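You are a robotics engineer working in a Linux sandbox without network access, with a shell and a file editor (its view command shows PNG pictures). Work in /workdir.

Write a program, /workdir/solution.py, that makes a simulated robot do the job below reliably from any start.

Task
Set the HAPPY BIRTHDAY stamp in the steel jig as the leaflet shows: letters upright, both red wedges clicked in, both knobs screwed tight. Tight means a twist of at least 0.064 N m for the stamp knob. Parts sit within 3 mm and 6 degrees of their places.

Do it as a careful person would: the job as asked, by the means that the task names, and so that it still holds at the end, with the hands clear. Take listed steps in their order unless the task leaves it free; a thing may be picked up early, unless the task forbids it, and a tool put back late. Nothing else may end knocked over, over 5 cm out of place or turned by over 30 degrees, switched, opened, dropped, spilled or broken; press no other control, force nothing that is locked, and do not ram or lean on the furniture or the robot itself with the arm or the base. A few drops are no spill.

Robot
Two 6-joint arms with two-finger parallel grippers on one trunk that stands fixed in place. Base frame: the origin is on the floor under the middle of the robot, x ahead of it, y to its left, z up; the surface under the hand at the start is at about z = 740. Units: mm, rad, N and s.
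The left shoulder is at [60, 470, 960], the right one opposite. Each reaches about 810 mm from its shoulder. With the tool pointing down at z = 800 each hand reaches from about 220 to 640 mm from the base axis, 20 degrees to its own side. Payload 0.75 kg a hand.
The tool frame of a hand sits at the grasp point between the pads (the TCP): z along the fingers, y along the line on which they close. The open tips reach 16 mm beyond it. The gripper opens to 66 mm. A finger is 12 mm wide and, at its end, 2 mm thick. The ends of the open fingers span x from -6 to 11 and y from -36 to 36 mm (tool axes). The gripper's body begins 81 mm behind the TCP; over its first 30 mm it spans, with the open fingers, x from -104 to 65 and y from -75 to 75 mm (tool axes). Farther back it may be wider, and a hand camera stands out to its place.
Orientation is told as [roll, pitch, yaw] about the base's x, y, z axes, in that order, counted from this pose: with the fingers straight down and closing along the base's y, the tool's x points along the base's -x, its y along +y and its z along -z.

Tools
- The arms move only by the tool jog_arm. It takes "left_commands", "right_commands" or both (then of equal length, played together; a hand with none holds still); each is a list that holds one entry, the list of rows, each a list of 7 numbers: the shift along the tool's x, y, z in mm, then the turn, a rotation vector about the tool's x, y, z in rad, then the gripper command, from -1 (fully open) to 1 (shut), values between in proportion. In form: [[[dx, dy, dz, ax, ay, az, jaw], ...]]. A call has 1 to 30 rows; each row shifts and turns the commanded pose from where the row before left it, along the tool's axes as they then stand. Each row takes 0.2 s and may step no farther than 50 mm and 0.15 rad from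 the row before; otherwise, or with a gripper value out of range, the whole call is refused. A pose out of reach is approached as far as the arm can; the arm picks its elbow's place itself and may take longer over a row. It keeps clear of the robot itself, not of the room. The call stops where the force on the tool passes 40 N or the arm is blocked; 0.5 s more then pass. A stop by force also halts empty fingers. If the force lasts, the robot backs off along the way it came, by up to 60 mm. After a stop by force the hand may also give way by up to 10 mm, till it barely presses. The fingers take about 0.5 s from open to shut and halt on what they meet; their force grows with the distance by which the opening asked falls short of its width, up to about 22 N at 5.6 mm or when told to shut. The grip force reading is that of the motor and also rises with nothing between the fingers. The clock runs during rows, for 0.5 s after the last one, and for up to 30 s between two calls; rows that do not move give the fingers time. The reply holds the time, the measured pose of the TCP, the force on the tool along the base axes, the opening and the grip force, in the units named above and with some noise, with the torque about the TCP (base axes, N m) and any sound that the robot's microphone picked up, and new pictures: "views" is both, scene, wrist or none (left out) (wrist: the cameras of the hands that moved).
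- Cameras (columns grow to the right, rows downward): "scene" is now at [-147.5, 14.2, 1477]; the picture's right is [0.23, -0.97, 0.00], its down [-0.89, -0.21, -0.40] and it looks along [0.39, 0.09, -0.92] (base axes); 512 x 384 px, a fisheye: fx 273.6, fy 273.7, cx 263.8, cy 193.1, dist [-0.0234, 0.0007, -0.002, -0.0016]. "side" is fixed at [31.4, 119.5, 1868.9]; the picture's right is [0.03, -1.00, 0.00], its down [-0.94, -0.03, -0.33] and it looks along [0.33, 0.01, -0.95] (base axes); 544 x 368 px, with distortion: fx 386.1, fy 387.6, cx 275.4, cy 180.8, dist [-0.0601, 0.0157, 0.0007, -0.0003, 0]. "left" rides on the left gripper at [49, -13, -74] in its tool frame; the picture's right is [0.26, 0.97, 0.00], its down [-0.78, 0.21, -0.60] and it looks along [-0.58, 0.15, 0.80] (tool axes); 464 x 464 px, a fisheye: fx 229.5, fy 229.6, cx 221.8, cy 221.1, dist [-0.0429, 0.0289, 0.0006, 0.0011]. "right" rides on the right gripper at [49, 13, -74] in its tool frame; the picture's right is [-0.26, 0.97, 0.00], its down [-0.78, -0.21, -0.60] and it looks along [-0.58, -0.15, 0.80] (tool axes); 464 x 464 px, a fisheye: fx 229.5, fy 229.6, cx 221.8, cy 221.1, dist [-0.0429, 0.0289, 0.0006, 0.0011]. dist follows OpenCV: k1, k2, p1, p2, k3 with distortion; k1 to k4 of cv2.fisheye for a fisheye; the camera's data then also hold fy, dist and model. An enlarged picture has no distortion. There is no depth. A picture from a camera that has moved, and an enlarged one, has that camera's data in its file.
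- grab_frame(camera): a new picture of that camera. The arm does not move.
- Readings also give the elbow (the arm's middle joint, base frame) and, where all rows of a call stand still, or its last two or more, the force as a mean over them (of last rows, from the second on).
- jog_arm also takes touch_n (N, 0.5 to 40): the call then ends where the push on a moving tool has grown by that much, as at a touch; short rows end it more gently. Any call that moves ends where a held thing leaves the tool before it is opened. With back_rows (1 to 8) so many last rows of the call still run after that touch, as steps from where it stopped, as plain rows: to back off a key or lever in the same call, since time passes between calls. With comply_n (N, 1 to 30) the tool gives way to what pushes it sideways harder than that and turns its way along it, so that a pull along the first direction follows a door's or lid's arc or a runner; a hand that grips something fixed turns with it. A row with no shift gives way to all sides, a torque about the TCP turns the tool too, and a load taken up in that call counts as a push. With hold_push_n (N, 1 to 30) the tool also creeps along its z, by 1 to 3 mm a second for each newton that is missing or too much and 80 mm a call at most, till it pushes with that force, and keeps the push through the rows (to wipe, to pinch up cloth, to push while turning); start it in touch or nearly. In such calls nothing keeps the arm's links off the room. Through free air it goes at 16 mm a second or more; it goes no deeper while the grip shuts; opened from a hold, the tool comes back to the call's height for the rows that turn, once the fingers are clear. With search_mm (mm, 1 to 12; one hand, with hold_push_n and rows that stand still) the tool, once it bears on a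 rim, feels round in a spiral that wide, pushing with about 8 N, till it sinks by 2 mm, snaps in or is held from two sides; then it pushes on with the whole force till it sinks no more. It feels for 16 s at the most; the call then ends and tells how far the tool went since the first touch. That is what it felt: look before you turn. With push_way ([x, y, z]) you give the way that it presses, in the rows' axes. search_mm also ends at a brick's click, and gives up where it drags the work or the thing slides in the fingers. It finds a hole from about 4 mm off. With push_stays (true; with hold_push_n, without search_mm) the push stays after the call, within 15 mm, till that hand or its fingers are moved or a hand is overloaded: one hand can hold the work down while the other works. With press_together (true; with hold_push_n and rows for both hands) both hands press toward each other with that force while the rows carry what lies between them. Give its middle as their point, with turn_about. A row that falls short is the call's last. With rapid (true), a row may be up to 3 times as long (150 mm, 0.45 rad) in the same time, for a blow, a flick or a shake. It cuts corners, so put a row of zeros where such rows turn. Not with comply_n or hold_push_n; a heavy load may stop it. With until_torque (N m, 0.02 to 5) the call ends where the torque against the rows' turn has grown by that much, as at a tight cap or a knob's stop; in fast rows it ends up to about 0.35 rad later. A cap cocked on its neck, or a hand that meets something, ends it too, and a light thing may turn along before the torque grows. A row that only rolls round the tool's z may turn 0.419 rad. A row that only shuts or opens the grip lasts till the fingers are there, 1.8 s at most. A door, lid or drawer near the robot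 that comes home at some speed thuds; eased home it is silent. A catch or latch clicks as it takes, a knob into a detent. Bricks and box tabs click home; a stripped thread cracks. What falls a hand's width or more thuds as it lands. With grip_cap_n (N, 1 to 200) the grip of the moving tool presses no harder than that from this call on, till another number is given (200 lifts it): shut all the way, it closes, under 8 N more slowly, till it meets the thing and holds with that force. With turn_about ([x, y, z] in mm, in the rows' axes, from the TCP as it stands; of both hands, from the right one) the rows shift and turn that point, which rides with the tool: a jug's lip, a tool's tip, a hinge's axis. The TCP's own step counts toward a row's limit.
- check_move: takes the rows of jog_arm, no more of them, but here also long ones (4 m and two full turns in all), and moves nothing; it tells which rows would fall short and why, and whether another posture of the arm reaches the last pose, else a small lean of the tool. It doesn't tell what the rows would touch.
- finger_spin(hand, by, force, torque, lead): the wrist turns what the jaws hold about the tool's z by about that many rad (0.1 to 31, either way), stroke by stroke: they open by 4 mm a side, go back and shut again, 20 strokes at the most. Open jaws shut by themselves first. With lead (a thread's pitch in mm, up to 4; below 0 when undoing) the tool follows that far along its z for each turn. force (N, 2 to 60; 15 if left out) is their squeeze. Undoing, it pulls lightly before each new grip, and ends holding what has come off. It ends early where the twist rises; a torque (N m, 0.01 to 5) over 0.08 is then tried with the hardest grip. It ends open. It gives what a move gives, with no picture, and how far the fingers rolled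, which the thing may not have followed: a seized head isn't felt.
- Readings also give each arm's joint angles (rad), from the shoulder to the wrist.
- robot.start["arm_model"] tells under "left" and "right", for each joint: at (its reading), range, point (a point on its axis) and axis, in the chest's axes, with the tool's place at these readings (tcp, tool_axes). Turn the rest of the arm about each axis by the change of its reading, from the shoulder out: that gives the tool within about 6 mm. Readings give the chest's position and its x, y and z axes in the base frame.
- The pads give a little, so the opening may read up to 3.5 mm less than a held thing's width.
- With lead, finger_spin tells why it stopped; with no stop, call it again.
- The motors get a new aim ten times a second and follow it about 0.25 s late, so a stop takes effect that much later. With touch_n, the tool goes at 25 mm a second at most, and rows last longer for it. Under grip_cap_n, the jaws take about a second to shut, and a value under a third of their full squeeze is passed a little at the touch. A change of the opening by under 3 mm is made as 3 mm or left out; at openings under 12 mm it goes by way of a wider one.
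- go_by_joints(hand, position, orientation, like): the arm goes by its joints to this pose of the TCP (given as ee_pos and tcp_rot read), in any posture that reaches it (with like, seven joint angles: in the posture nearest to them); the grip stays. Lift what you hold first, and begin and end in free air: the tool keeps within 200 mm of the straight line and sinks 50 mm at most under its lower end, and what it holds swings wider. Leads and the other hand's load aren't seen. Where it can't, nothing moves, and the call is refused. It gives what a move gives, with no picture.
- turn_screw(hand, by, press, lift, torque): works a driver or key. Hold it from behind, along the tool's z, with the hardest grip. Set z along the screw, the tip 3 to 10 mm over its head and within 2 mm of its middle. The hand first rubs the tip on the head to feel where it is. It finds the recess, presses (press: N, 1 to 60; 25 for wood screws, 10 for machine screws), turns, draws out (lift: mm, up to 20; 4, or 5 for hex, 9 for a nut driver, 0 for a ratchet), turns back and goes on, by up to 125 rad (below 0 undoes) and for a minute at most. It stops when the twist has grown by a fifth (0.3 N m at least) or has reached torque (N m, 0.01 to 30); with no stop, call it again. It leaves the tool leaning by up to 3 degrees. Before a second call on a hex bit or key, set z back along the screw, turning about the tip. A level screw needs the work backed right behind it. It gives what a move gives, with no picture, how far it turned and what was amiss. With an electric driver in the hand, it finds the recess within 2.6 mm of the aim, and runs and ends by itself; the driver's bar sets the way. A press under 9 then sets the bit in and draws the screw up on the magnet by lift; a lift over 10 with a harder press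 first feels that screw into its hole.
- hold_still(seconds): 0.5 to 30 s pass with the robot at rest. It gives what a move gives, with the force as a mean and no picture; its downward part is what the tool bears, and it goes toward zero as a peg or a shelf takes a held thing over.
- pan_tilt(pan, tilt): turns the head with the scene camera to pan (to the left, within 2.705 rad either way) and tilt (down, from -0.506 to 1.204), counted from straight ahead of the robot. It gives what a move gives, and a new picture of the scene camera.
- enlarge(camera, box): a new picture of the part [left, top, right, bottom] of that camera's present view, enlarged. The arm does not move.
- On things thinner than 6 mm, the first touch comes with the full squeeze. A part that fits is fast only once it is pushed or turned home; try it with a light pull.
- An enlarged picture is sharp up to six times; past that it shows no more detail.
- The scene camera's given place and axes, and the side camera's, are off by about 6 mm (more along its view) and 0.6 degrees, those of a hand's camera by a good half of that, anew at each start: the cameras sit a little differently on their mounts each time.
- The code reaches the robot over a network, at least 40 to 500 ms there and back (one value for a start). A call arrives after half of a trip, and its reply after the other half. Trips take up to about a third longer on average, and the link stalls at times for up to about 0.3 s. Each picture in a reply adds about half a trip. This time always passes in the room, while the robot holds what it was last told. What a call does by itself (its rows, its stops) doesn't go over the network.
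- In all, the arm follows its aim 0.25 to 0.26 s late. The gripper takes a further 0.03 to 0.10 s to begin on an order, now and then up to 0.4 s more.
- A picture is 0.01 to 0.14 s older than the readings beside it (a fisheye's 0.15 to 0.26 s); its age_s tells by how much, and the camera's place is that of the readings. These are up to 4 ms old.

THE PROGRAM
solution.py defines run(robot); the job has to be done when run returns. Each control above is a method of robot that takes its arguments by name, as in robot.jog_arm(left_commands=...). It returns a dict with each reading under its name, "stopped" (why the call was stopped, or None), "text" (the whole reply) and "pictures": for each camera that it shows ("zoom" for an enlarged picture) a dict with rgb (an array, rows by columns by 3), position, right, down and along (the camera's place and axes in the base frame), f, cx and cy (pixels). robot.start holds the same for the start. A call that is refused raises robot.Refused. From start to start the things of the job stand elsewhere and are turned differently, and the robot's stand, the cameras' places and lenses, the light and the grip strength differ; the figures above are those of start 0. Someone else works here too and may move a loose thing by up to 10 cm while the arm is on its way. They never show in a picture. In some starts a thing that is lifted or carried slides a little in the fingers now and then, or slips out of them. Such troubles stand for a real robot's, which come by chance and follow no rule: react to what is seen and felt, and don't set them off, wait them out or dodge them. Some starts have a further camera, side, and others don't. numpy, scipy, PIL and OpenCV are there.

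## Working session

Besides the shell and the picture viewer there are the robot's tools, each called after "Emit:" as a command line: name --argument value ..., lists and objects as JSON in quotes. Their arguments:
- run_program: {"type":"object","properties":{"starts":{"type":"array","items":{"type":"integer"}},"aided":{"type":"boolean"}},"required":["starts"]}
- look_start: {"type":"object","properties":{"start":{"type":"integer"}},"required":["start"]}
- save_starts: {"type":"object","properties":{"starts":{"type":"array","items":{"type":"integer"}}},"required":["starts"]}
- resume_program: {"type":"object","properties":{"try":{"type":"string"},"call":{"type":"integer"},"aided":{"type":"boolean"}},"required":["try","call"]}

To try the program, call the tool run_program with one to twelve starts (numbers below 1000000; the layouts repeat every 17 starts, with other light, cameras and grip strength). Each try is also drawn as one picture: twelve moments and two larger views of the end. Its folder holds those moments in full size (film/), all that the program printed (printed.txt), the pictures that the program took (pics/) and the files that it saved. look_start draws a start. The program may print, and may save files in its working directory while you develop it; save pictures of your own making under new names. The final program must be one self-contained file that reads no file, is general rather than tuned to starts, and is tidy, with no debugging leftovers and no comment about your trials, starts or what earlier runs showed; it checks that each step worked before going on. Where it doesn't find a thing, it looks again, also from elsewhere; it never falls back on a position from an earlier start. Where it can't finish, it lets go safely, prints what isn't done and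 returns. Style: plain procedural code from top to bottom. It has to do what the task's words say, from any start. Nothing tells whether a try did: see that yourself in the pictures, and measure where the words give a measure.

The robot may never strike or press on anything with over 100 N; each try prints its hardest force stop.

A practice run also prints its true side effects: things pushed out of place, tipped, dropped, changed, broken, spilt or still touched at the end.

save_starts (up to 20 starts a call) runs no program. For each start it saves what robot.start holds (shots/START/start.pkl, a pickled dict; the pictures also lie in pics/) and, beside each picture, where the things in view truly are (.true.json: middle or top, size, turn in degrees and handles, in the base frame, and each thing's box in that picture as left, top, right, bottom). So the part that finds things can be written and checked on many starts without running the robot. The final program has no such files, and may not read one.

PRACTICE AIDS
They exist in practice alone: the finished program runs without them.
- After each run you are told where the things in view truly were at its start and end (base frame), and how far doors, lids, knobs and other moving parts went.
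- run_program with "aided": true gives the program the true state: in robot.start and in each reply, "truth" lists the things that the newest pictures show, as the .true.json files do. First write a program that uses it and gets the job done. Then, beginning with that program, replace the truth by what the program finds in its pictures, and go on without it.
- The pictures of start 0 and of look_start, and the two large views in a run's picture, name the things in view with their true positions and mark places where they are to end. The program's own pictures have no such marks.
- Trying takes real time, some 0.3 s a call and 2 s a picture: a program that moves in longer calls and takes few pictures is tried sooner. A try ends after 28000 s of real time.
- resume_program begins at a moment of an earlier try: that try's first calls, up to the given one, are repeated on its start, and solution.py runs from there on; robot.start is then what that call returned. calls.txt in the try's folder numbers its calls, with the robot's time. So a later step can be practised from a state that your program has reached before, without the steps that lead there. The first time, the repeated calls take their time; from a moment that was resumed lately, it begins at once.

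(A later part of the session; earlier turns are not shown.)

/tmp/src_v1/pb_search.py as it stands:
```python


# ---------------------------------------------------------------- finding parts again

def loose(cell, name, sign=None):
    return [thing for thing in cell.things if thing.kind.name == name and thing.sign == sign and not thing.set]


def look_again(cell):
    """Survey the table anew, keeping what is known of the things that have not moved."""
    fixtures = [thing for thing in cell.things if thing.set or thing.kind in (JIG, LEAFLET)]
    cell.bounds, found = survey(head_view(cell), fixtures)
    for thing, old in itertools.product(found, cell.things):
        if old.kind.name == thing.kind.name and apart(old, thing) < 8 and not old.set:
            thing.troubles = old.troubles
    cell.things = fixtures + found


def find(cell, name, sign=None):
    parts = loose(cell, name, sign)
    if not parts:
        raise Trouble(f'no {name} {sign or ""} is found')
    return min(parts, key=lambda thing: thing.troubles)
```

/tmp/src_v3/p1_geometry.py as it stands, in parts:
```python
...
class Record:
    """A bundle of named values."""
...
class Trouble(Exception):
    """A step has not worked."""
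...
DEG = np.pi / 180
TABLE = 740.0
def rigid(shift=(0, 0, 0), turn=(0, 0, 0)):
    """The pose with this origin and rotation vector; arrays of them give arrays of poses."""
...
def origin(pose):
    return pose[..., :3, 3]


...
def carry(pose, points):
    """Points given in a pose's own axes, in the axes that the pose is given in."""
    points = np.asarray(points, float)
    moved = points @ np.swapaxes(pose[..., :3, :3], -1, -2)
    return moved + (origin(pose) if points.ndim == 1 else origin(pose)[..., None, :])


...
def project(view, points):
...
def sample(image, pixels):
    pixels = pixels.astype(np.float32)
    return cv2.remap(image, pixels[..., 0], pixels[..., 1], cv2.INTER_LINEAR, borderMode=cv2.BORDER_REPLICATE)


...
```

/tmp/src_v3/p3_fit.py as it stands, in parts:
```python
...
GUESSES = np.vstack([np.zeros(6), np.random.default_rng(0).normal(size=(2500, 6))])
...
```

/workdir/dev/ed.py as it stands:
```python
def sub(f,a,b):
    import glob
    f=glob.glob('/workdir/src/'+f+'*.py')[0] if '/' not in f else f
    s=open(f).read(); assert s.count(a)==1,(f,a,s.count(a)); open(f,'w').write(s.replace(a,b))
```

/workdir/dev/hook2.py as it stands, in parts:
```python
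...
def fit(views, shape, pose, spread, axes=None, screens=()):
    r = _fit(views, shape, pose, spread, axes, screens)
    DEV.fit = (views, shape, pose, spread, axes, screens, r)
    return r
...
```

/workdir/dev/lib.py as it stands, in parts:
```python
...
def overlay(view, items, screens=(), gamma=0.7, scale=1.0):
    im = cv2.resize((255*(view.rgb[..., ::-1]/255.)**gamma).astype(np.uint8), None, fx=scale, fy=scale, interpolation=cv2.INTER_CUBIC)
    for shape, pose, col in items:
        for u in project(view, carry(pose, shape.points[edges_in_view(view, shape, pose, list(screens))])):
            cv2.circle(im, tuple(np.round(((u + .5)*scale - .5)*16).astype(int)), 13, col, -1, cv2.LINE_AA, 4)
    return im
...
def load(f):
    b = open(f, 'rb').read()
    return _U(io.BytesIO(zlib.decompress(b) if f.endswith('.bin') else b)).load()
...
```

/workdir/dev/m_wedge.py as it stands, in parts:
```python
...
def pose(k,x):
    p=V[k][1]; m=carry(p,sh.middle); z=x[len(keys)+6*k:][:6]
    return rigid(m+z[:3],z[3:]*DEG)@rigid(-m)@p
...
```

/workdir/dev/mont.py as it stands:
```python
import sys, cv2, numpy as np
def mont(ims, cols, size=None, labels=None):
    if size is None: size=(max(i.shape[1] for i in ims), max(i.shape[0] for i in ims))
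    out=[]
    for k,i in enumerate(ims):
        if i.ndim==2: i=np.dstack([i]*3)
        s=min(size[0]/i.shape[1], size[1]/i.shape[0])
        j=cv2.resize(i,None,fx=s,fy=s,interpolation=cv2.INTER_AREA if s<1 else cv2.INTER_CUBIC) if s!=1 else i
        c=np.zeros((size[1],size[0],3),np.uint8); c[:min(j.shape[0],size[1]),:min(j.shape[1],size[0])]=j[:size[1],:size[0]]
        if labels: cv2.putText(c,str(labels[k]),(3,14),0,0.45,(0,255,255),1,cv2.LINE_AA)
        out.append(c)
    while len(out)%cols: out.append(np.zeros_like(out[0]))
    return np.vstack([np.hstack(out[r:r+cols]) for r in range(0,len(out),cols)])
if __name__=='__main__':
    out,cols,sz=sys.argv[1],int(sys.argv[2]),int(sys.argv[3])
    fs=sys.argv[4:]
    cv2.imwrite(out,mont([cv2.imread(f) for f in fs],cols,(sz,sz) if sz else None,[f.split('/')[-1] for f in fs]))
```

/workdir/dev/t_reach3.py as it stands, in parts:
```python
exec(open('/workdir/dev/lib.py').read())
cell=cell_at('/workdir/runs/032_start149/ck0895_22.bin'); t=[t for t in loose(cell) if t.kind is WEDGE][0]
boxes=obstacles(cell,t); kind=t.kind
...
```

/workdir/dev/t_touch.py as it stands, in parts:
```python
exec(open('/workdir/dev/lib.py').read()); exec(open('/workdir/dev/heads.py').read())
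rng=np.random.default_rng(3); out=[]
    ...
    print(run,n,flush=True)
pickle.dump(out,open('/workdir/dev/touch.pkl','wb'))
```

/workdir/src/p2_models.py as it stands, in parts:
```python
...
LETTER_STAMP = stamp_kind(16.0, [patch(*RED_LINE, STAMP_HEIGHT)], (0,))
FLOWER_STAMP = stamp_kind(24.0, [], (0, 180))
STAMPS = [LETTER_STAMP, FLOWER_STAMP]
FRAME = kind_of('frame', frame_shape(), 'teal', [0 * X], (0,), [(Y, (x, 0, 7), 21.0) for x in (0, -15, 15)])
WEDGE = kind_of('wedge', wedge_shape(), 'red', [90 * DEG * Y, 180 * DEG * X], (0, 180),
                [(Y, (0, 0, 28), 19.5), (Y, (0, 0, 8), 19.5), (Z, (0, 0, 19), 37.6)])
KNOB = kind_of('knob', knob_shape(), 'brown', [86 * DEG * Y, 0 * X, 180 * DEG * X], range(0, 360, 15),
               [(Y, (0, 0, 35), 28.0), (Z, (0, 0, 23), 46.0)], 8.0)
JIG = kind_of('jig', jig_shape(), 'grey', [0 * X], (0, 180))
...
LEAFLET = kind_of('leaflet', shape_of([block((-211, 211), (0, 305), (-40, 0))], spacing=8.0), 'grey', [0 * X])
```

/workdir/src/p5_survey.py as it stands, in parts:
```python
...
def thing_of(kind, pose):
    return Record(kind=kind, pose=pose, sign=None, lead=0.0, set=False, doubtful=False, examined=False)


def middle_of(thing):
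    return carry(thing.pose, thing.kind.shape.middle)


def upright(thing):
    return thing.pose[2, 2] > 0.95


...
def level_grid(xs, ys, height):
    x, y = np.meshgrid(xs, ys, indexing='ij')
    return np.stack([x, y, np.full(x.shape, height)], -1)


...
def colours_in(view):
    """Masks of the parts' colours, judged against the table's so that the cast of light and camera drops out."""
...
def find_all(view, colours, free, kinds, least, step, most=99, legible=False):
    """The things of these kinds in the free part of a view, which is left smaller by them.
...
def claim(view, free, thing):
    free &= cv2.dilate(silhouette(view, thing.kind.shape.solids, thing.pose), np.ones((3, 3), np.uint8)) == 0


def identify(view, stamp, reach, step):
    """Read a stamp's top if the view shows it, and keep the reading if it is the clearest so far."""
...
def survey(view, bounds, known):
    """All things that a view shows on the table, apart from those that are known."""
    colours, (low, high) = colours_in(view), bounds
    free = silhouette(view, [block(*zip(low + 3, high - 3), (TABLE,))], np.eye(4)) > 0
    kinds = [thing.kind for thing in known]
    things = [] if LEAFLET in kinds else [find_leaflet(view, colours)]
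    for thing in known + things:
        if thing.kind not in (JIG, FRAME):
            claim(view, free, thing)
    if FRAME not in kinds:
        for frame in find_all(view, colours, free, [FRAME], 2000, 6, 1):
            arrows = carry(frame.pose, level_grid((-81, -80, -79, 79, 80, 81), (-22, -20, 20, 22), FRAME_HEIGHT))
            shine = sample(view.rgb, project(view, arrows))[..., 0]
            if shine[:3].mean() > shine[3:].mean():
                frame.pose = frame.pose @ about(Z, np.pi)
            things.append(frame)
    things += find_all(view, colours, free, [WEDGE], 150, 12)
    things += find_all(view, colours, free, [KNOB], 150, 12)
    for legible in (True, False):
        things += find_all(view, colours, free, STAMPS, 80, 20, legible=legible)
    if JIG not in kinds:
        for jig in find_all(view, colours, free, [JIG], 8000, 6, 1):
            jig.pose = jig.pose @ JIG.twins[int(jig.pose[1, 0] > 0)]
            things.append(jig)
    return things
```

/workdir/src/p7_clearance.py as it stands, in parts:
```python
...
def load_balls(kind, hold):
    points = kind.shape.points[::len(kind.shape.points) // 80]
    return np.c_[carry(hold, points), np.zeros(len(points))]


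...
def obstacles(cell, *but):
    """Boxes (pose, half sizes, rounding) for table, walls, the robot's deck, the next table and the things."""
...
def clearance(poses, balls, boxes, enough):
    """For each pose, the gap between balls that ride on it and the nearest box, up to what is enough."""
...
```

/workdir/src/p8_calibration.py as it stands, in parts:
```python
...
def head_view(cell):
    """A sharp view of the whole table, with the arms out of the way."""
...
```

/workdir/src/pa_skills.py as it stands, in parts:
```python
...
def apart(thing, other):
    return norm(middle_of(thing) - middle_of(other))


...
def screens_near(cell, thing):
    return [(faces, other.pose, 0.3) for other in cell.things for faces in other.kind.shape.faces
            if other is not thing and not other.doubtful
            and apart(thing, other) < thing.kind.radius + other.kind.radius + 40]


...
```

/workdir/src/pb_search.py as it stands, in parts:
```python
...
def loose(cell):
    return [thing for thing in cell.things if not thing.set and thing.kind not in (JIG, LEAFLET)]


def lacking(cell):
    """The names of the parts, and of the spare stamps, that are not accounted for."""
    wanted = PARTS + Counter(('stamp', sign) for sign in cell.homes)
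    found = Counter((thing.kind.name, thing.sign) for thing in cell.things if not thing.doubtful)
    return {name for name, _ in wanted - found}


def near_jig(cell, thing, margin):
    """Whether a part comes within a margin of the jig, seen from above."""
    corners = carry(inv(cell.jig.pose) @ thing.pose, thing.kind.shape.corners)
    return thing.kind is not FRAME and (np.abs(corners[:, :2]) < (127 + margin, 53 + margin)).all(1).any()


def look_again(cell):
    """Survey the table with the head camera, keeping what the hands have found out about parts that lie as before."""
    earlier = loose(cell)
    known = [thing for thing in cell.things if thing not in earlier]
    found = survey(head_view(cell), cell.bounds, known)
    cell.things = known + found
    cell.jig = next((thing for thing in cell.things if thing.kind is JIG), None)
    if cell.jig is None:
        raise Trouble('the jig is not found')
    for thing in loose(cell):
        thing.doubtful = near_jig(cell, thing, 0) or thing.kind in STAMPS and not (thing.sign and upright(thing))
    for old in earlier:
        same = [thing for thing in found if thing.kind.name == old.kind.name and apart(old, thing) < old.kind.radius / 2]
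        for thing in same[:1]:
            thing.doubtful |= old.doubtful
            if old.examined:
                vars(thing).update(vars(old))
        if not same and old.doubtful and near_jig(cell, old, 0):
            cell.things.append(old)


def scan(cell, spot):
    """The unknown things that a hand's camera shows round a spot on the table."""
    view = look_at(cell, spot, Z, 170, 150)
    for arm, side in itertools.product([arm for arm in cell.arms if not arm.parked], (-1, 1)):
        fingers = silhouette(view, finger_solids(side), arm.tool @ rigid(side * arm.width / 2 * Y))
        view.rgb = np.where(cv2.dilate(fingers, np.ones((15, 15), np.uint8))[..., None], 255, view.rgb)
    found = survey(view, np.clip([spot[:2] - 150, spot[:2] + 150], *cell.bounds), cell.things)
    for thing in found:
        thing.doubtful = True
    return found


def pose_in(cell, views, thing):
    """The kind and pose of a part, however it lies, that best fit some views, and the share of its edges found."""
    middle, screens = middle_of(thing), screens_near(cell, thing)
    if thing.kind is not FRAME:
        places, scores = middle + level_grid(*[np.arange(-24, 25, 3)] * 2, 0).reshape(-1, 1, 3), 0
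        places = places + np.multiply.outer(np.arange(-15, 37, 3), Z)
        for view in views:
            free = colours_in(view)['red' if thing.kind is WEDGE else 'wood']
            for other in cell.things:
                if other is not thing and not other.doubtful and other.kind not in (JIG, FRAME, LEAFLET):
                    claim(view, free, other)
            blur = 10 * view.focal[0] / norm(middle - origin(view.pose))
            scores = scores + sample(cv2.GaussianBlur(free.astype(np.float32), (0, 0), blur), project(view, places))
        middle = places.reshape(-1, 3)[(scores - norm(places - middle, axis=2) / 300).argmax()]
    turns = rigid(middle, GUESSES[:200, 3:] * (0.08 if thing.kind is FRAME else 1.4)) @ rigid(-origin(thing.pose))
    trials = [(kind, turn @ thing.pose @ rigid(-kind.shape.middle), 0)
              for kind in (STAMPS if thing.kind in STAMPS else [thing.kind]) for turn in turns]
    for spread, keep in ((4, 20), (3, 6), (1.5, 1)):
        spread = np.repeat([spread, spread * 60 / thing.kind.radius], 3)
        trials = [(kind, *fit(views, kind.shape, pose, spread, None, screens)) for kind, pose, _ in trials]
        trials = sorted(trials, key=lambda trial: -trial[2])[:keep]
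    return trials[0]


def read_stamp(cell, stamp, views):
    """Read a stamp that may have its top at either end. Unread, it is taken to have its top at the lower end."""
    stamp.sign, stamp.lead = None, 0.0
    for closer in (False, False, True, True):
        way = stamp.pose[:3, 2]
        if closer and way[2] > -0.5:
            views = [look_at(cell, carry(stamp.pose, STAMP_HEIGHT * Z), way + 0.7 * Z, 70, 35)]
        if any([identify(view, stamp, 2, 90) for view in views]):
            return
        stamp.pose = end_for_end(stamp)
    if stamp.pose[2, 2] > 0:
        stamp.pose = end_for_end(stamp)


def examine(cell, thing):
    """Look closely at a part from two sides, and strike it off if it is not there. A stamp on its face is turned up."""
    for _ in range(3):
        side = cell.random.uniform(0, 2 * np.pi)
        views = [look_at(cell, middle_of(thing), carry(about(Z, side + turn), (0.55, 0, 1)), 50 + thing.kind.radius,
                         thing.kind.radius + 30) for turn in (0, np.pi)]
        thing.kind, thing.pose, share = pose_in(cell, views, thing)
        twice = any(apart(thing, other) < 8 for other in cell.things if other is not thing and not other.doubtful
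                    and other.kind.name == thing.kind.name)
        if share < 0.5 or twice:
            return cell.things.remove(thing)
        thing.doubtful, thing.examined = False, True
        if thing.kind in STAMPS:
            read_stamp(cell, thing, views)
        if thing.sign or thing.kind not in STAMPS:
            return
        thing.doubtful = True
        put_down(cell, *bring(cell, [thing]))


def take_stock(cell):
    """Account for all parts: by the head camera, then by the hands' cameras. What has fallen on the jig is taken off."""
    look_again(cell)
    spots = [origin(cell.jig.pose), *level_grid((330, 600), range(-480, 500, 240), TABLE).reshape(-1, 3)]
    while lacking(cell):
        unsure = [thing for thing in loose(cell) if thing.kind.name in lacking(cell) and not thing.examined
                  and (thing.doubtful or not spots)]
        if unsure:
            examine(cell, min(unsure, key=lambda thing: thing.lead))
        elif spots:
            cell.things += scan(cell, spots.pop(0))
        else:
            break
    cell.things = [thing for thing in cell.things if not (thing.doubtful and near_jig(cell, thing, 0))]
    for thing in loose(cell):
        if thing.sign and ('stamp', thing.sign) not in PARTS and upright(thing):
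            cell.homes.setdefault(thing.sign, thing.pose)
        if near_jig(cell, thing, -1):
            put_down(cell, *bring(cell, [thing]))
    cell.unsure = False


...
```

```bash
cd /workdir && cat > dev/t_touch2.py <<'E'
exec(open('/workdir/dev/lib.py').read())
def th(name,sign,pose):
    t=thing_of(dict(stamp=FLOWER_STAMP if sign=='*' else LETTER_STAMP,frame=FRAME,wedge=WEDGE,knob=KNOB,jig=JIG,leaflet=LEAFLET)[name],pose); t.sign=sign; return t
D=pickle.load(open('/workdir/dev/touch.pkl','rb')); ims=[]; nb=0; t0=time.time()
for k,(png,v,bounds,known,near) in enumerate(D):
    view=Record(rgb=cv2.imdecode(png,1),**v); known=[th(*t) for t in known]; near=[th(*t) for t in near]
    found=survey(view,bounds,known); bad=[]
    for t in near:
        c=[f for f in found if (f.kind.name,f.sign)==(t.kind.name,t.sign) and apart(f,t)<5 and (abs(f.pose[:3,2]@t.pose[:3,2])>0.97)]
        if not c: bad.append(t.kind.name+(t.sign or ''))
    extra=len(found)-len(near)
    if bad or extra:
        nb+=1; print(k,near[-1].kind.name,bad,extra)
        u=project(view,middle_of(near[-1])).astype(int); 
        im=overlay(Record(**{**vars(view),'rgb':view.rgb[u[1]-70:u[1]+70,u[0]-70:u[0]+70],'centre':view.centre-u+70}),[(f.kind.shape,f.pose,(0,255,255)) for f in found],scale=2.2)
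        cv2.putText(im,str(k),(4,16),0,.6,(0,0,255),2); ims.append(im)
print(nb,'of',len(D),time.time()-t0)
if ims:
    ims+= [np.zeros_like(ims[0])]*(-len(ims)%5)
    cv2.imwrite('/tmp/a.png',np.vstack([np.hstack(ims[k:k+5]) for k in range(0,min(len(ims),20),5)]))
E
timeout 570 python3 dev/t_touch2.py | tail -50
```

```text
7 knob ['stampL', 'knob'] -1
12 wedge ['wedge'] -1
28 stamp ['knob'] -1
30 knob ['stampH', 'knob'] -1
31 knob ['stampH', 'knob'] -1
36 knob ['stampP', 'knob'] -1
38 knob ['stampP', 'knob'] -1
49 knob ['stamp*', 'knob'] -1
56 knob ['stampE', 'knob'] -1
57 knob ['stamp*', 'knob'] -1
60 knob ['stampP', 'knob'] -1
66 knob ['knob'] 0
73 knob ['stampD', 'knob'] -1
74 knob ['knob', 'knob'] -1
75 knob ['stampL', 'knob'] -1
79 wedge ['wedge'] 0
80 wedge ['wedge'] 0
81 knob ['stampY', 'knob'] -1
90 stamp ['stamp*'] -1
92 knob ['stampL', 'knob'] -1
110 knob ['stampL', 'knob'] 0
113 stamp ['wedge'] -1
116 knob ['stampP', 'knob'] -1
117 knob ['wedge', 'knob'] -1
24 of 126 114.52312755584717
```

```bash
cd /workdir && python3 - <<'E'
exec(open('dev/ed.py').read())
sub('p5','''    things += find_all(view, colours, free, [WEDGE], 150, 12)
    things += find_all(view, colours, free, [KNOB], 150, 12)
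    for legible in (True, False):
        things += find_all(view, colours, free, STAMPS, 80, 20, legible=legible)
''','''    things += find_all(view, colours, free, STAMPS, 80, 20, legible=True)
    things += find_all(view, colours, free, [WEDGE], 150, 12)
    things += find_all(view, colours, free, [KNOB], 150, 12)
    things += find_all(view, colours, free, STAMPS, 80, 20)
''')
E
timeout 570 python3 dev/t_touch2.py | tail -50
```

```text
12 wedge ['wedge'] -1
74 knob ['knob', 'knob'] -1
90 stamp ['stamp*'] -1
113 stamp ['wedge'] -1
117 knob ['wedge', 'knob'] -1
5 of 126 129.84830594062805
```

View /tmp/a.png

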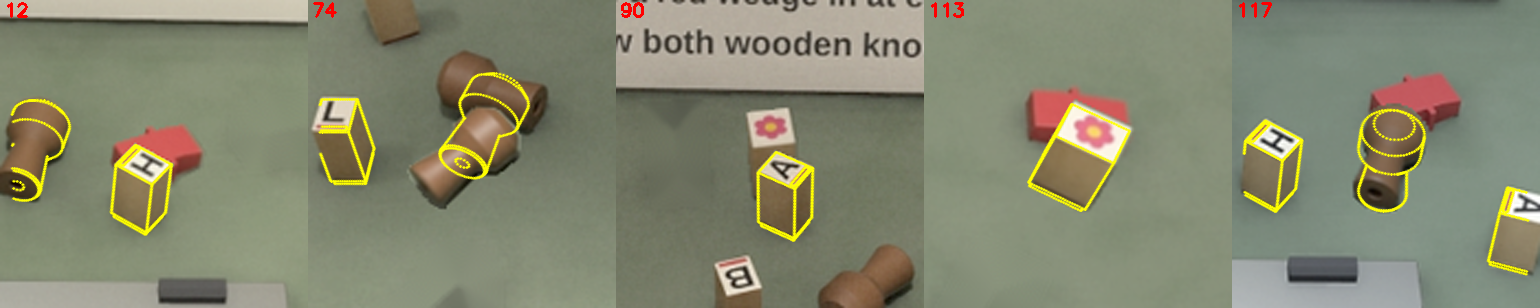

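```bash
cd /workdir && python3 - <<'E'
exec(open('dev/ed.py').read())
s=open('src/pb_search.py').read()
a=s.index('def pose_in'); b=s.index('def read_stamp')
s=s[:a]+'''def pose_in(cell, views, thing):
    """The kind and pose of a part, however it lies, that best fit some views, and the merit of that fit.

    The merit is the share of its edges that are found, less penalties for sinking into the table or a fixed thing
    and for lacking the part's colour.
    """
    middle, screens, masks = middle_of(thing), screens_near(cell, thing), []
    for view in views:
        masks.append(colours_in(view)[{'frame': 'teal', 'wedge': 'red'}.get(thing.kind.name, 'wood')])
        for other in cell.things:
            if other is not thing and not other.doubtful and other.kind not in (JIG, FRAME, LEAFLET):
                claim(view, masks[-1], other)

    def coloured(points, blur):
        return sum(sample(cv2.GaussianBlur(mask.astype(np.float32), (0, 0), blur * view.focal[0]
                                           / norm(middle - origin(view.pose))), project(view, points))
                   for view, mask in zip(views, masks)) / len(views)

    def merit(kind, pose, share):
        sunk = -clearance(pose[None], load_balls(kind, np.eye(4)), obstacles(cell, *loose(cell)), 0)[0]
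        inner = carry(pose, 0.6 * kind.shape.points + 0.4 * kind.shape.middle)[None]
        return share - 0.04 * max(sunk - 2, 0) - max(0.6 - coloured(inner, 0.5).mean(), 0)

    trials = [(thing.kind, thing.pose)]
    if thing.kind is not FRAME:
        places = middle + level_grid(*[np.arange(-24, 25, 3)] * 2, 0).reshape(-1, 1, 3)
        places = places + np.multiply.outer(np.arange(-15, 37, 3), Z)
        middle = places.reshape(-1, 3)[(coloured(places, 10) - norm(places - middle, axis=2) / 600).argmax()]
    turns = rigid(middle, GUESSES[:150, 3:] * (0.08 if thing.kind is FRAME else 1.4)) @ rigid(-origin(thing.pose))
    yaws = rigid((*middle[:2], TABLE), np.multiply.outer(np.arange(0, 360, 20) * DEG, Z))
    for kind in STAMPS if thing.kind in STAMPS else [thing.kind]:
        trials += [(kind, pose) for pose in turns @ thing.pose @ rigid(-kind.shape.middle)]
        trials += [(kind, yaw @ rest) for yaw in yaws for rest in kind.rests]
    for spread, keep in ((4, 20), (3, 6), (1.5, 1)):
        spread = np.repeat([spread, spread * 60 / thing.kind.radius], 3)
        fits = [(kind, *fit(views, kind.shape, pose, spread, None, screens)) for kind, pose, *_ in trials]
        trials = sorted(((*found[:2], merit(*found)) for found in fits), key=lambda trial: -trial[2])[:keep]
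    return trials[0]


'''+s[b:]
open('src/pb_search.py','w').write(s)
E
cat > dev/t_pose.py <<'E'
exec(open('/workdir/dev/lib.py').read())
fs=sorted(glob.glob('/workdir/runs/*/e*.pkl'))
fs=[f for f in fs if not ('start149' in f and 'e0793' not in f)]
part=int(sys.argv[1]); res={}
for f in fs[part::2]:
    state,views,thing,r=load(f); cell=Record(**state)
    t0=time.time(); k,p,m=pose_in(cell,views,thing)
    print(f[14:],thing.kind.name,thing.sign,'old %.2f new %.2f'%(r[2],m),'moved %.1f'%norm(carry(k.shape.middle[None].mean(0)*0+p,k.shape.middle)-carry(r[1],r[0].shape.middle)) if 0 else 'moved %.1f'%norm(carry(p,k.shape.middle)-carry(r[1],r[0].shape.middle)),p[2,:3],'z %.1f'%carry(p,k.shape.corners)[:,2].min(),'%.0fs'%(time.time()-t0),flush=True)
    ims=[cv2.resize(overlay(v,[(k.shape,p,(0,255,255))],screens_near(cell,thing)),(232,232),interpolation=cv2.INTER_AREA) for v in views]
    im=np.hstack(ims); cv2.putText(im,f[14:].replace('start','').replace('.pkl','')+' %.2f'%m,(4,14),0,.5,(0,0,255),1)
    cv2.imwrite('/tmp/pose_%02d.png'%fs.index(f),im)
E
rm -f /tmp/pose_*; (python3 dev/t_pose.py 0 > /tmp/p0.txt 2>&1 &) ; timeout 200 python3 dev/t_pose.py 1 > /tmp/p1.txt 2>&1; cat /tmp/p0.txt /tmp/p1.txt
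```

```text
Traceback (most recent call last):
  File "/workdir/dev/t_pose.py", line 6, in <module>
    state,views,thing,r=load(f); cell=Record(**state)
                        ~~~~^^^
  File "<string>", line 22, in load
EOFError: Ran out of input
026_start105/e0576.pkl stamp H old 0.81 new 0.81 moved 0.0 [ 0. -0.  1.] z 741.4 52s
026_start109/e0158.pkl frame None old 0.89 new 0.78 moved 0.0 [ 0. -0.  1.] z 739.6 20s
026_start109/e0176.pkl frame None old 0.87 new 0.77 moved 0.0 [0. 0. 1.] z 740.2 20s
026_start109/e0200.pkl frame None old 0.83 new 0.70 moved 0.0 [ 0.   -0.01  1.  ] z 740.5 21s
026_start109/e0225.pkl frame None old 0.96 new 0.86 moved 0.0 [0. 0. 1.] z 740.2 19s
027_start117/e0612.pkl stamp H old 0.56 new 0.56 moved 2.6 [-0.04 -0.03  1.  ] z 738.2 53s
```

```bash
cd /workdir && pkill -f t_pose; python3 - <<'E'
exec(open('dev/ed.py').read())
s=open('src/pb_search.py').read()
a=s.index('def pose_in'); b=s.index('def read_stamp')
s=s[:a]+'''def unclaimed(cell, view, thing):
    """Where a view shows a part's colour, apart from the other parts that are known."""
    mask = colours_in(view)[{'frame': 'teal', 'wedge': 'red'}.get(thing.kind.name, 'wood')]
    for other in cell.things:
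        if other is not thing and not other.doubtful and other.kind not in (JIG, FRAME, LEAFLET):
            claim(view, mask, other)
    return mask.astype(np.float32)


def pose_in(cell, views, thing):
    """The kind and pose of a part, however it lies, that best fit some views, and the merit of that fit.

    The merit is the share of its edges that are found, and less if it lacks its colour or sinks into anything fixed.
    """
    middle, screens, fixed = middle_of(thing), screens_near(cell, thing), obstacles(cell, *loose(cell))
    masks = [unclaimed(cell, view, thing) for view in views]

    def coloured(layers, points):
        return np.mean([sample(layer, project(view, points)) for view, layer in zip(views, layers)], 0)

    def merit(kind, pose, share):
        sunk = -clearance(pose[None], load_balls(kind, np.eye(4)), fixed, 0)[0]
        inner = carry(pose, 0.6 * kind.shape.points + 0.4 * kind.shape.middle)[None]
        return share - max(0.5 - coloured(masks, inner).mean(), 0) - 0.04 * max(sunk - 2, 0)

    if thing.kind is not FRAME:
        places = middle + level_grid(*[np.arange(-24, 25, 3)] * 2, 0).reshape(-1, 1, 3)
        places = places + np.multiply.outer(np.arange(-15, 37, 3), Z)
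        blurred = [cv2.GaussianBlur(mask, (0, 0), 10 * view.focal[0] / norm(middle - origin(view.pose)))
                   for view, mask in zip(views, masks)]
        middle = places.reshape(-1, 3)[(coloured(blurred, places) - norm(places - middle, axis=2) / 600).argmax()]
    turns = rigid(middle, GUESSES[:150, 3:] * (0.08 if thing.kind is FRAME else 1.4)) @ rigid(-origin(thing.pose))
    yaws = rigid((*middle[:2], TABLE), np.multiply.outer(np.arange(0, 360, 20) * DEG, Z))
    trials = [(thing.kind, thing.pose)]
    for kind in STAMPS if thing.kind in STAMPS else [thing.kind]:
        trials += [(kind, pose) for pose in turns @ thing.pose @ rigid(-kind.shape.middle)]
        trials += [(kind, yaw @ rest) for yaw in yaws for rest in kind.rests]
    for spread, keep in ((4, 20), (3, 6), (1.5, 1)):
        spread = np.repeat([spread, spread * 60 / thing.kind.radius], 3)
        fits = [(kind, *fit(views, kind.shape, pose, spread, None, screens)) for kind, pose, *_ in trials]
        trials = sorted(((*found[:2], merit(*found)) for found in fits), key=lambda trial: -trial[2])[:keep]
    return trials[0]


'''+s[b:]
open('src/pb_search.py','w').write(s)
sub('/workdir/dev/t_pose.py',"if not (","if '023_' not in f and not (")
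E
export OMP_NUM_THREADS=1 OPENBLAS_NUM_THREADS=1; rm -f /tmp/pose_*; (python3 dev/t_pose.py 0 > /tmp/p0.txt 2>&1 &) ; (python3 dev/t_pose.py 1 > /tmp/p1.txt 2>&1 &); sleep 570; cat /tmp/p0.txt /tmp/p1.txt
```

```text
026_start105/e0576.pkl stamp H old 0.81 new 0.81 moved 0.0 [ 0. -0.  1.] z 741.4 49s
026_start109/e0158.pkl frame None old 0.89 new 0.88 moved 0.0 [ 0. -0.  1.] z 739.6 18s
026_start109/e0176.pkl frame None old 0.87 new 0.87 moved 0.0 [0. 0. 1.] z 740.2 21s
026_start109/e0200.pkl frame None old 0.83 new 0.80 moved 0.0 [ 0.   -0.01  1.  ] z 740.5 22s
026_start109/e0225.pkl frame None old 0.96 new 0.96 moved 0.0 [0. 0. 1.] z 740.2 20s
027_start117/e0612.pkl stamp H old 0.56 new 0.56 moved 0.0 [-0.   -0.02  1.  ] z 740.9 55s
029_start133/e0426.pkl stamp I old 0.88 new 0.88 moved 0.0 [0. 0. 1.] z 740.4 53s
032_start150/e0441.pkl stamp I old 0.81 new 0.81 moved 0.0 [0. 0. 1.] z 740.4 54s
032_start151/e0131.pkl stamp None old 0.45 new 0.35 moved 20.9 [ 0.01  1.   -0.01] z 740.0 46s
032_start151/e0155.pkl stamp H old 0.54 new 0.59 moved 19.2 [0. 0. 1.] z 739.8 44s
032_start151/e0193.pkl stamp None old 0.97 new 0.09 moved 9.9 [-0.98  0.16 -0.09] z 727.3 26s
032_start151/e0223.pkl stamp None old 0.43 new -0.19 moved 4.0 [-0.9   0.43  0.  ] z 737.7 51s
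032_start151/e0257.pkl stamp None old 0.47 new 0.47 moved 0.0 [-0.99  0.14  0.03] z 742.4 47s
032_start151/e0278.pkl stamp R old 0.83 new 0.83 moved 0.0 [-0.    0.01  1.  ] z 741.1 48s
026_start109/e0145.pkl frame None old 0.82 new 0.82 moved 0.0 [ 0.   -0.01  1.  ] z 740.4 19s
026_start109/e0164.pkl stamp None old 0.94 new 0.94 moved 0.0 [ 0. -0.  1.] z 740.2 41s
026_start109/e0188.pkl frame None old 0.81 new 0.81 moved 0.0 [0. 0. 1.] z 740.9 20s
026_start109/e0212.pkl frame None old 0.84 new 0.82 moved 0.0 [ 0.   -0.01  1.  ] z 739.8 22s
026_start110/e0596.pkl stamp D old 0.64 new 0.49 moved 2.3 [ 0.   -0.02  1.  ] z 749.2 40s
028_start121/e0336.pkl stamp * old 0.71 new 0.63 moved 0.0 [0. 0. 1.] z 740.0 49s
032_start149/e0793.pkl wedge None old 0.86 new 0.86 moved 0.0 [ 1.   -0.   -0.02] z 740.0 20s
032_start151/e0101.pkl stamp None old 0.36 new 0.17 moved 5.6 [-0.99  0.1   0.03] z 740.6 38s
032_start151/e0141.pkl stamp None old 0.41 new 0.41 moved 0.0 [-0.99 -0.1  -0.04] z 739.1 49s
032_start151/e0175.pkl stamp None old 1.00 new 0.13 moved 30.9 [ 0.21 -0.28  0.94] z 736.9 18s
032_start151/e0212.pkl stamp None old 0.00 new -0.07 moved 34.2 [-0.19  0.98 -0.  ] z 736.4 13s
032_start151/e0248.pkl stamp None old 0.41 new 0.41 moved 0.0 [ 0.99  0.12 -0.06] z 738.5 46s
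032_start151/e0273.pkl stamp H old 0.57 new 0.69 moved 1.0 [-0. -0.  1.] z 740.1 48s
032_start151/e0285.pkl stamp H old 0.86 new 0.86 moved 0.0 [-0.    0.01  1.  ] z 741.0 51s
032_start151/e0300.pkl stamp B old 0.64 new 0.64 moved 0.0 [-0. -0.  1.] z 740.1 48s
032_start151/e0314.pkl stamp P old 0.89 new 0.89 moved 0.0 [-0.01 -0.    1.  ] z 739.9 46s
```

```bash
cd /workdir && pkill -f t_pose; python3 - <<'E'
exec(open('dev/ed.py').read())
sub('pb','''    The merit is the share of its edges that are found, and less if it lacks its colour or sinks into anything fixed.
''','''    The merit is the share of its edges that are found. It is more if a stamp's top can be read, and less if the
    part's colour is lacking or it sinks into anything fixed.
''')
sub('pb','''        return share - max(0.5 - coloured(masks, inner).mean(), 0) - 0.04 * max(sunk - 2, 0)
''','''        legible = kind in STAMPS and any(identify(view, thing_of(kind, pose), 2, 90) for view in views)
        return share + 0.2 * legible - max(0.5 - coloured(masks, inner).mean(), 0) - 0.04 * max(sunk - 2, 0)
''')
sub('pb','''        thing.kind, thing.pose, share = pose_in(cell, views, thing)''','''        thing.kind, thing.pose, merit = pose_in(cell, views, thing)''')
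sub('pb','''        if share < 0.5 or twice:''','''        if merit < 0.5 or twice:''')
s=open('src/pb_search.py').read()
a=s.index('def look_again'); b=s.index('def scan')
s=s[:a]+'''def alike(thing, other):
    return thing.kind.name == other.kind.name and apart(thing, other) < thing.kind.radius / 2


def look_again(cell):
    """Survey the table with the head camera, keeping what the hands have found out about parts that lie as before.

    Returns the parts that are gone from their places, and those that are at new ones.
    """
    earlier = loose(cell)
    known = [thing for thing in cell.things if thing not in earlier]
    cell.things = known + survey(head_view(cell), cell.bounds, known)
    cell.jig = next((thing for thing in cell.things if thing.kind is JIG), None)
    if cell.jig is None:
        raise Trouble('the jig is not found')
    found, gone = loose(cell), []
    for thing in found:
        thing.doubtful = near_jig(cell, thing, 0) or thing.kind in STAMPS and not (thing.sign and upright(thing))
    for old in earlier:
        same = [thing for thing in found if alike(old, thing)]
        if same:
            same[0].doubtful |= old.doubtful
            if old.examined:
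                vars(same[0]).update(vars(old))
        elif old.doubtful and near_jig(cell, old, 0):
            cell.things.append(old)
        else:
            gone.append(old)
    return gone, [thing for thing in found if earlier and not any(alike(old, thing) for old in earlier)]


'''+s[b:]
open('src/pb_search.py','w').write(s)
sub('pb','''    look_again(cell)
    spots = [origin(cell.jig.pose), *level_grid((330, 600), range(-480, 500, 240), TABLE).reshape(-1, 3)]
''','''    gone, new = look_again(cell)
    for thing in new if lacking(cell) else ():
        thing.doubtful = True
    spots = [(*middle_of(thing)[:2], TABLE) for thing in new + gone + [cell.jig]]
    spots += list(level_grid((330, 600), range(-480, 500, 240), TABLE).reshape(-1, 3))
''')
sub('pb','''            cell.things += scan(cell, spots.pop(0))''','''            cell.things += scan(cell, np.array(spots.pop(0)))''')
E
sed -i 's/^part=int.*/fs=[f for f in fs if any(k in f for k in sys.argv[2:])]; part=int(sys.argv[1])/' dev/t_pose.py
export OMP_NUM_THREADS=1 OPENBLAS_NUM_THREADS=1; rm -f /tmp/pose_*; A="110/ 117/ 153/ 155/ e0131 e0155 e0257 e0141 e0307 e0377 e0396 e0426 e0434 e0447 e0471 e0488"; (python3 dev/t_pose.py 0 $A > /tmp/p0.txt 2>&1 &) ; timeout 560 python3 dev/t_pose.py 1 $A > /tmp/p1.txt 2>&1; sleep 15; cat /tmp/p0.txt /tmp/p1.txt; python3 dev/mont.py /tmp/a.png 3 464 /tmp/pose_*.png
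```

```text
026_start110/e0596.pkl stamp D old 0.64 new 0.69 moved 2.3 [ 0.   -0.02  1.  ] z 749.2 47s
029_start133/e0426.pkl stamp I old 0.88 new 0.88 moved 0.0 [0. 0. 1.] z 740.4 67s
032_start151/e0141.pkl stamp None old 0.41 new 0.45 moved 10.4 [ 0.42 -0.64  0.64] z 737.6 56s
032_start151/e0257.pkl stamp None old 0.47 new 0.47 moved 0.0 [-0.99  0.14  0.03] z 742.4 54s
032_start151/e0377.pkl stamp * old 0.68 new 0.88 moved 0.0 [-0. -0.  1.] z 739.5 58s
032_start151/e0426.pkl stamp None old 0.41 new 0.41 moved 0.0 [ 0.94 -0.33 -0.11] z 738.9 54s
032_start151/e0447.pkl stamp D old 0.66 new 0.88 moved 1.4 [-0.01  0.01  1.  ] z 741.3 51s
032_start151/e0488.pkl stamp None old 0.61 new 0.15 moved 13.3 [-0.99 -0.01  0.15] z 736.1 26s
027_start117/e0612.pkl stamp H old 0.56 new 0.76 moved 0.0 [-0.   -0.02  1.  ] z 740.9 64s
032_start151/e0131.pkl stamp None old 0.45 new 0.35 moved 20.9 [ 0.01  1.   -0.01] z 740.0 57s
032_start151/e0155.pkl stamp H old 0.54 new 0.79 moved 19.2 [0. 0. 1.] z 739.8 51s
032_start151/e0307.pkl stamp E old 0.57 new 0.77 moved 0.0 [-0. -0.  1.] z 741.9 60s
032_start151/e0396.pkl stamp None old 0.41 new 0.02 moved 7.9 [-0.02  1.   -0.03] z 734.1 51s
032_start151/e0434.pkl stamp None old 0.37 new 0.37 moved 0.0 [-0.86  0.51 -0.03] z 743.4 55s
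032_start151/e0471.pkl stamp None old 0.56 new 0.17 moved 22.4 [-0.92  0.37  0.13] z 737.3 39s
032_start153/e0998.pkl knob None old 0.70 new 0.71 moved 0.0 [-0.32  0.94  0.1 ] z 740.6 25s
```

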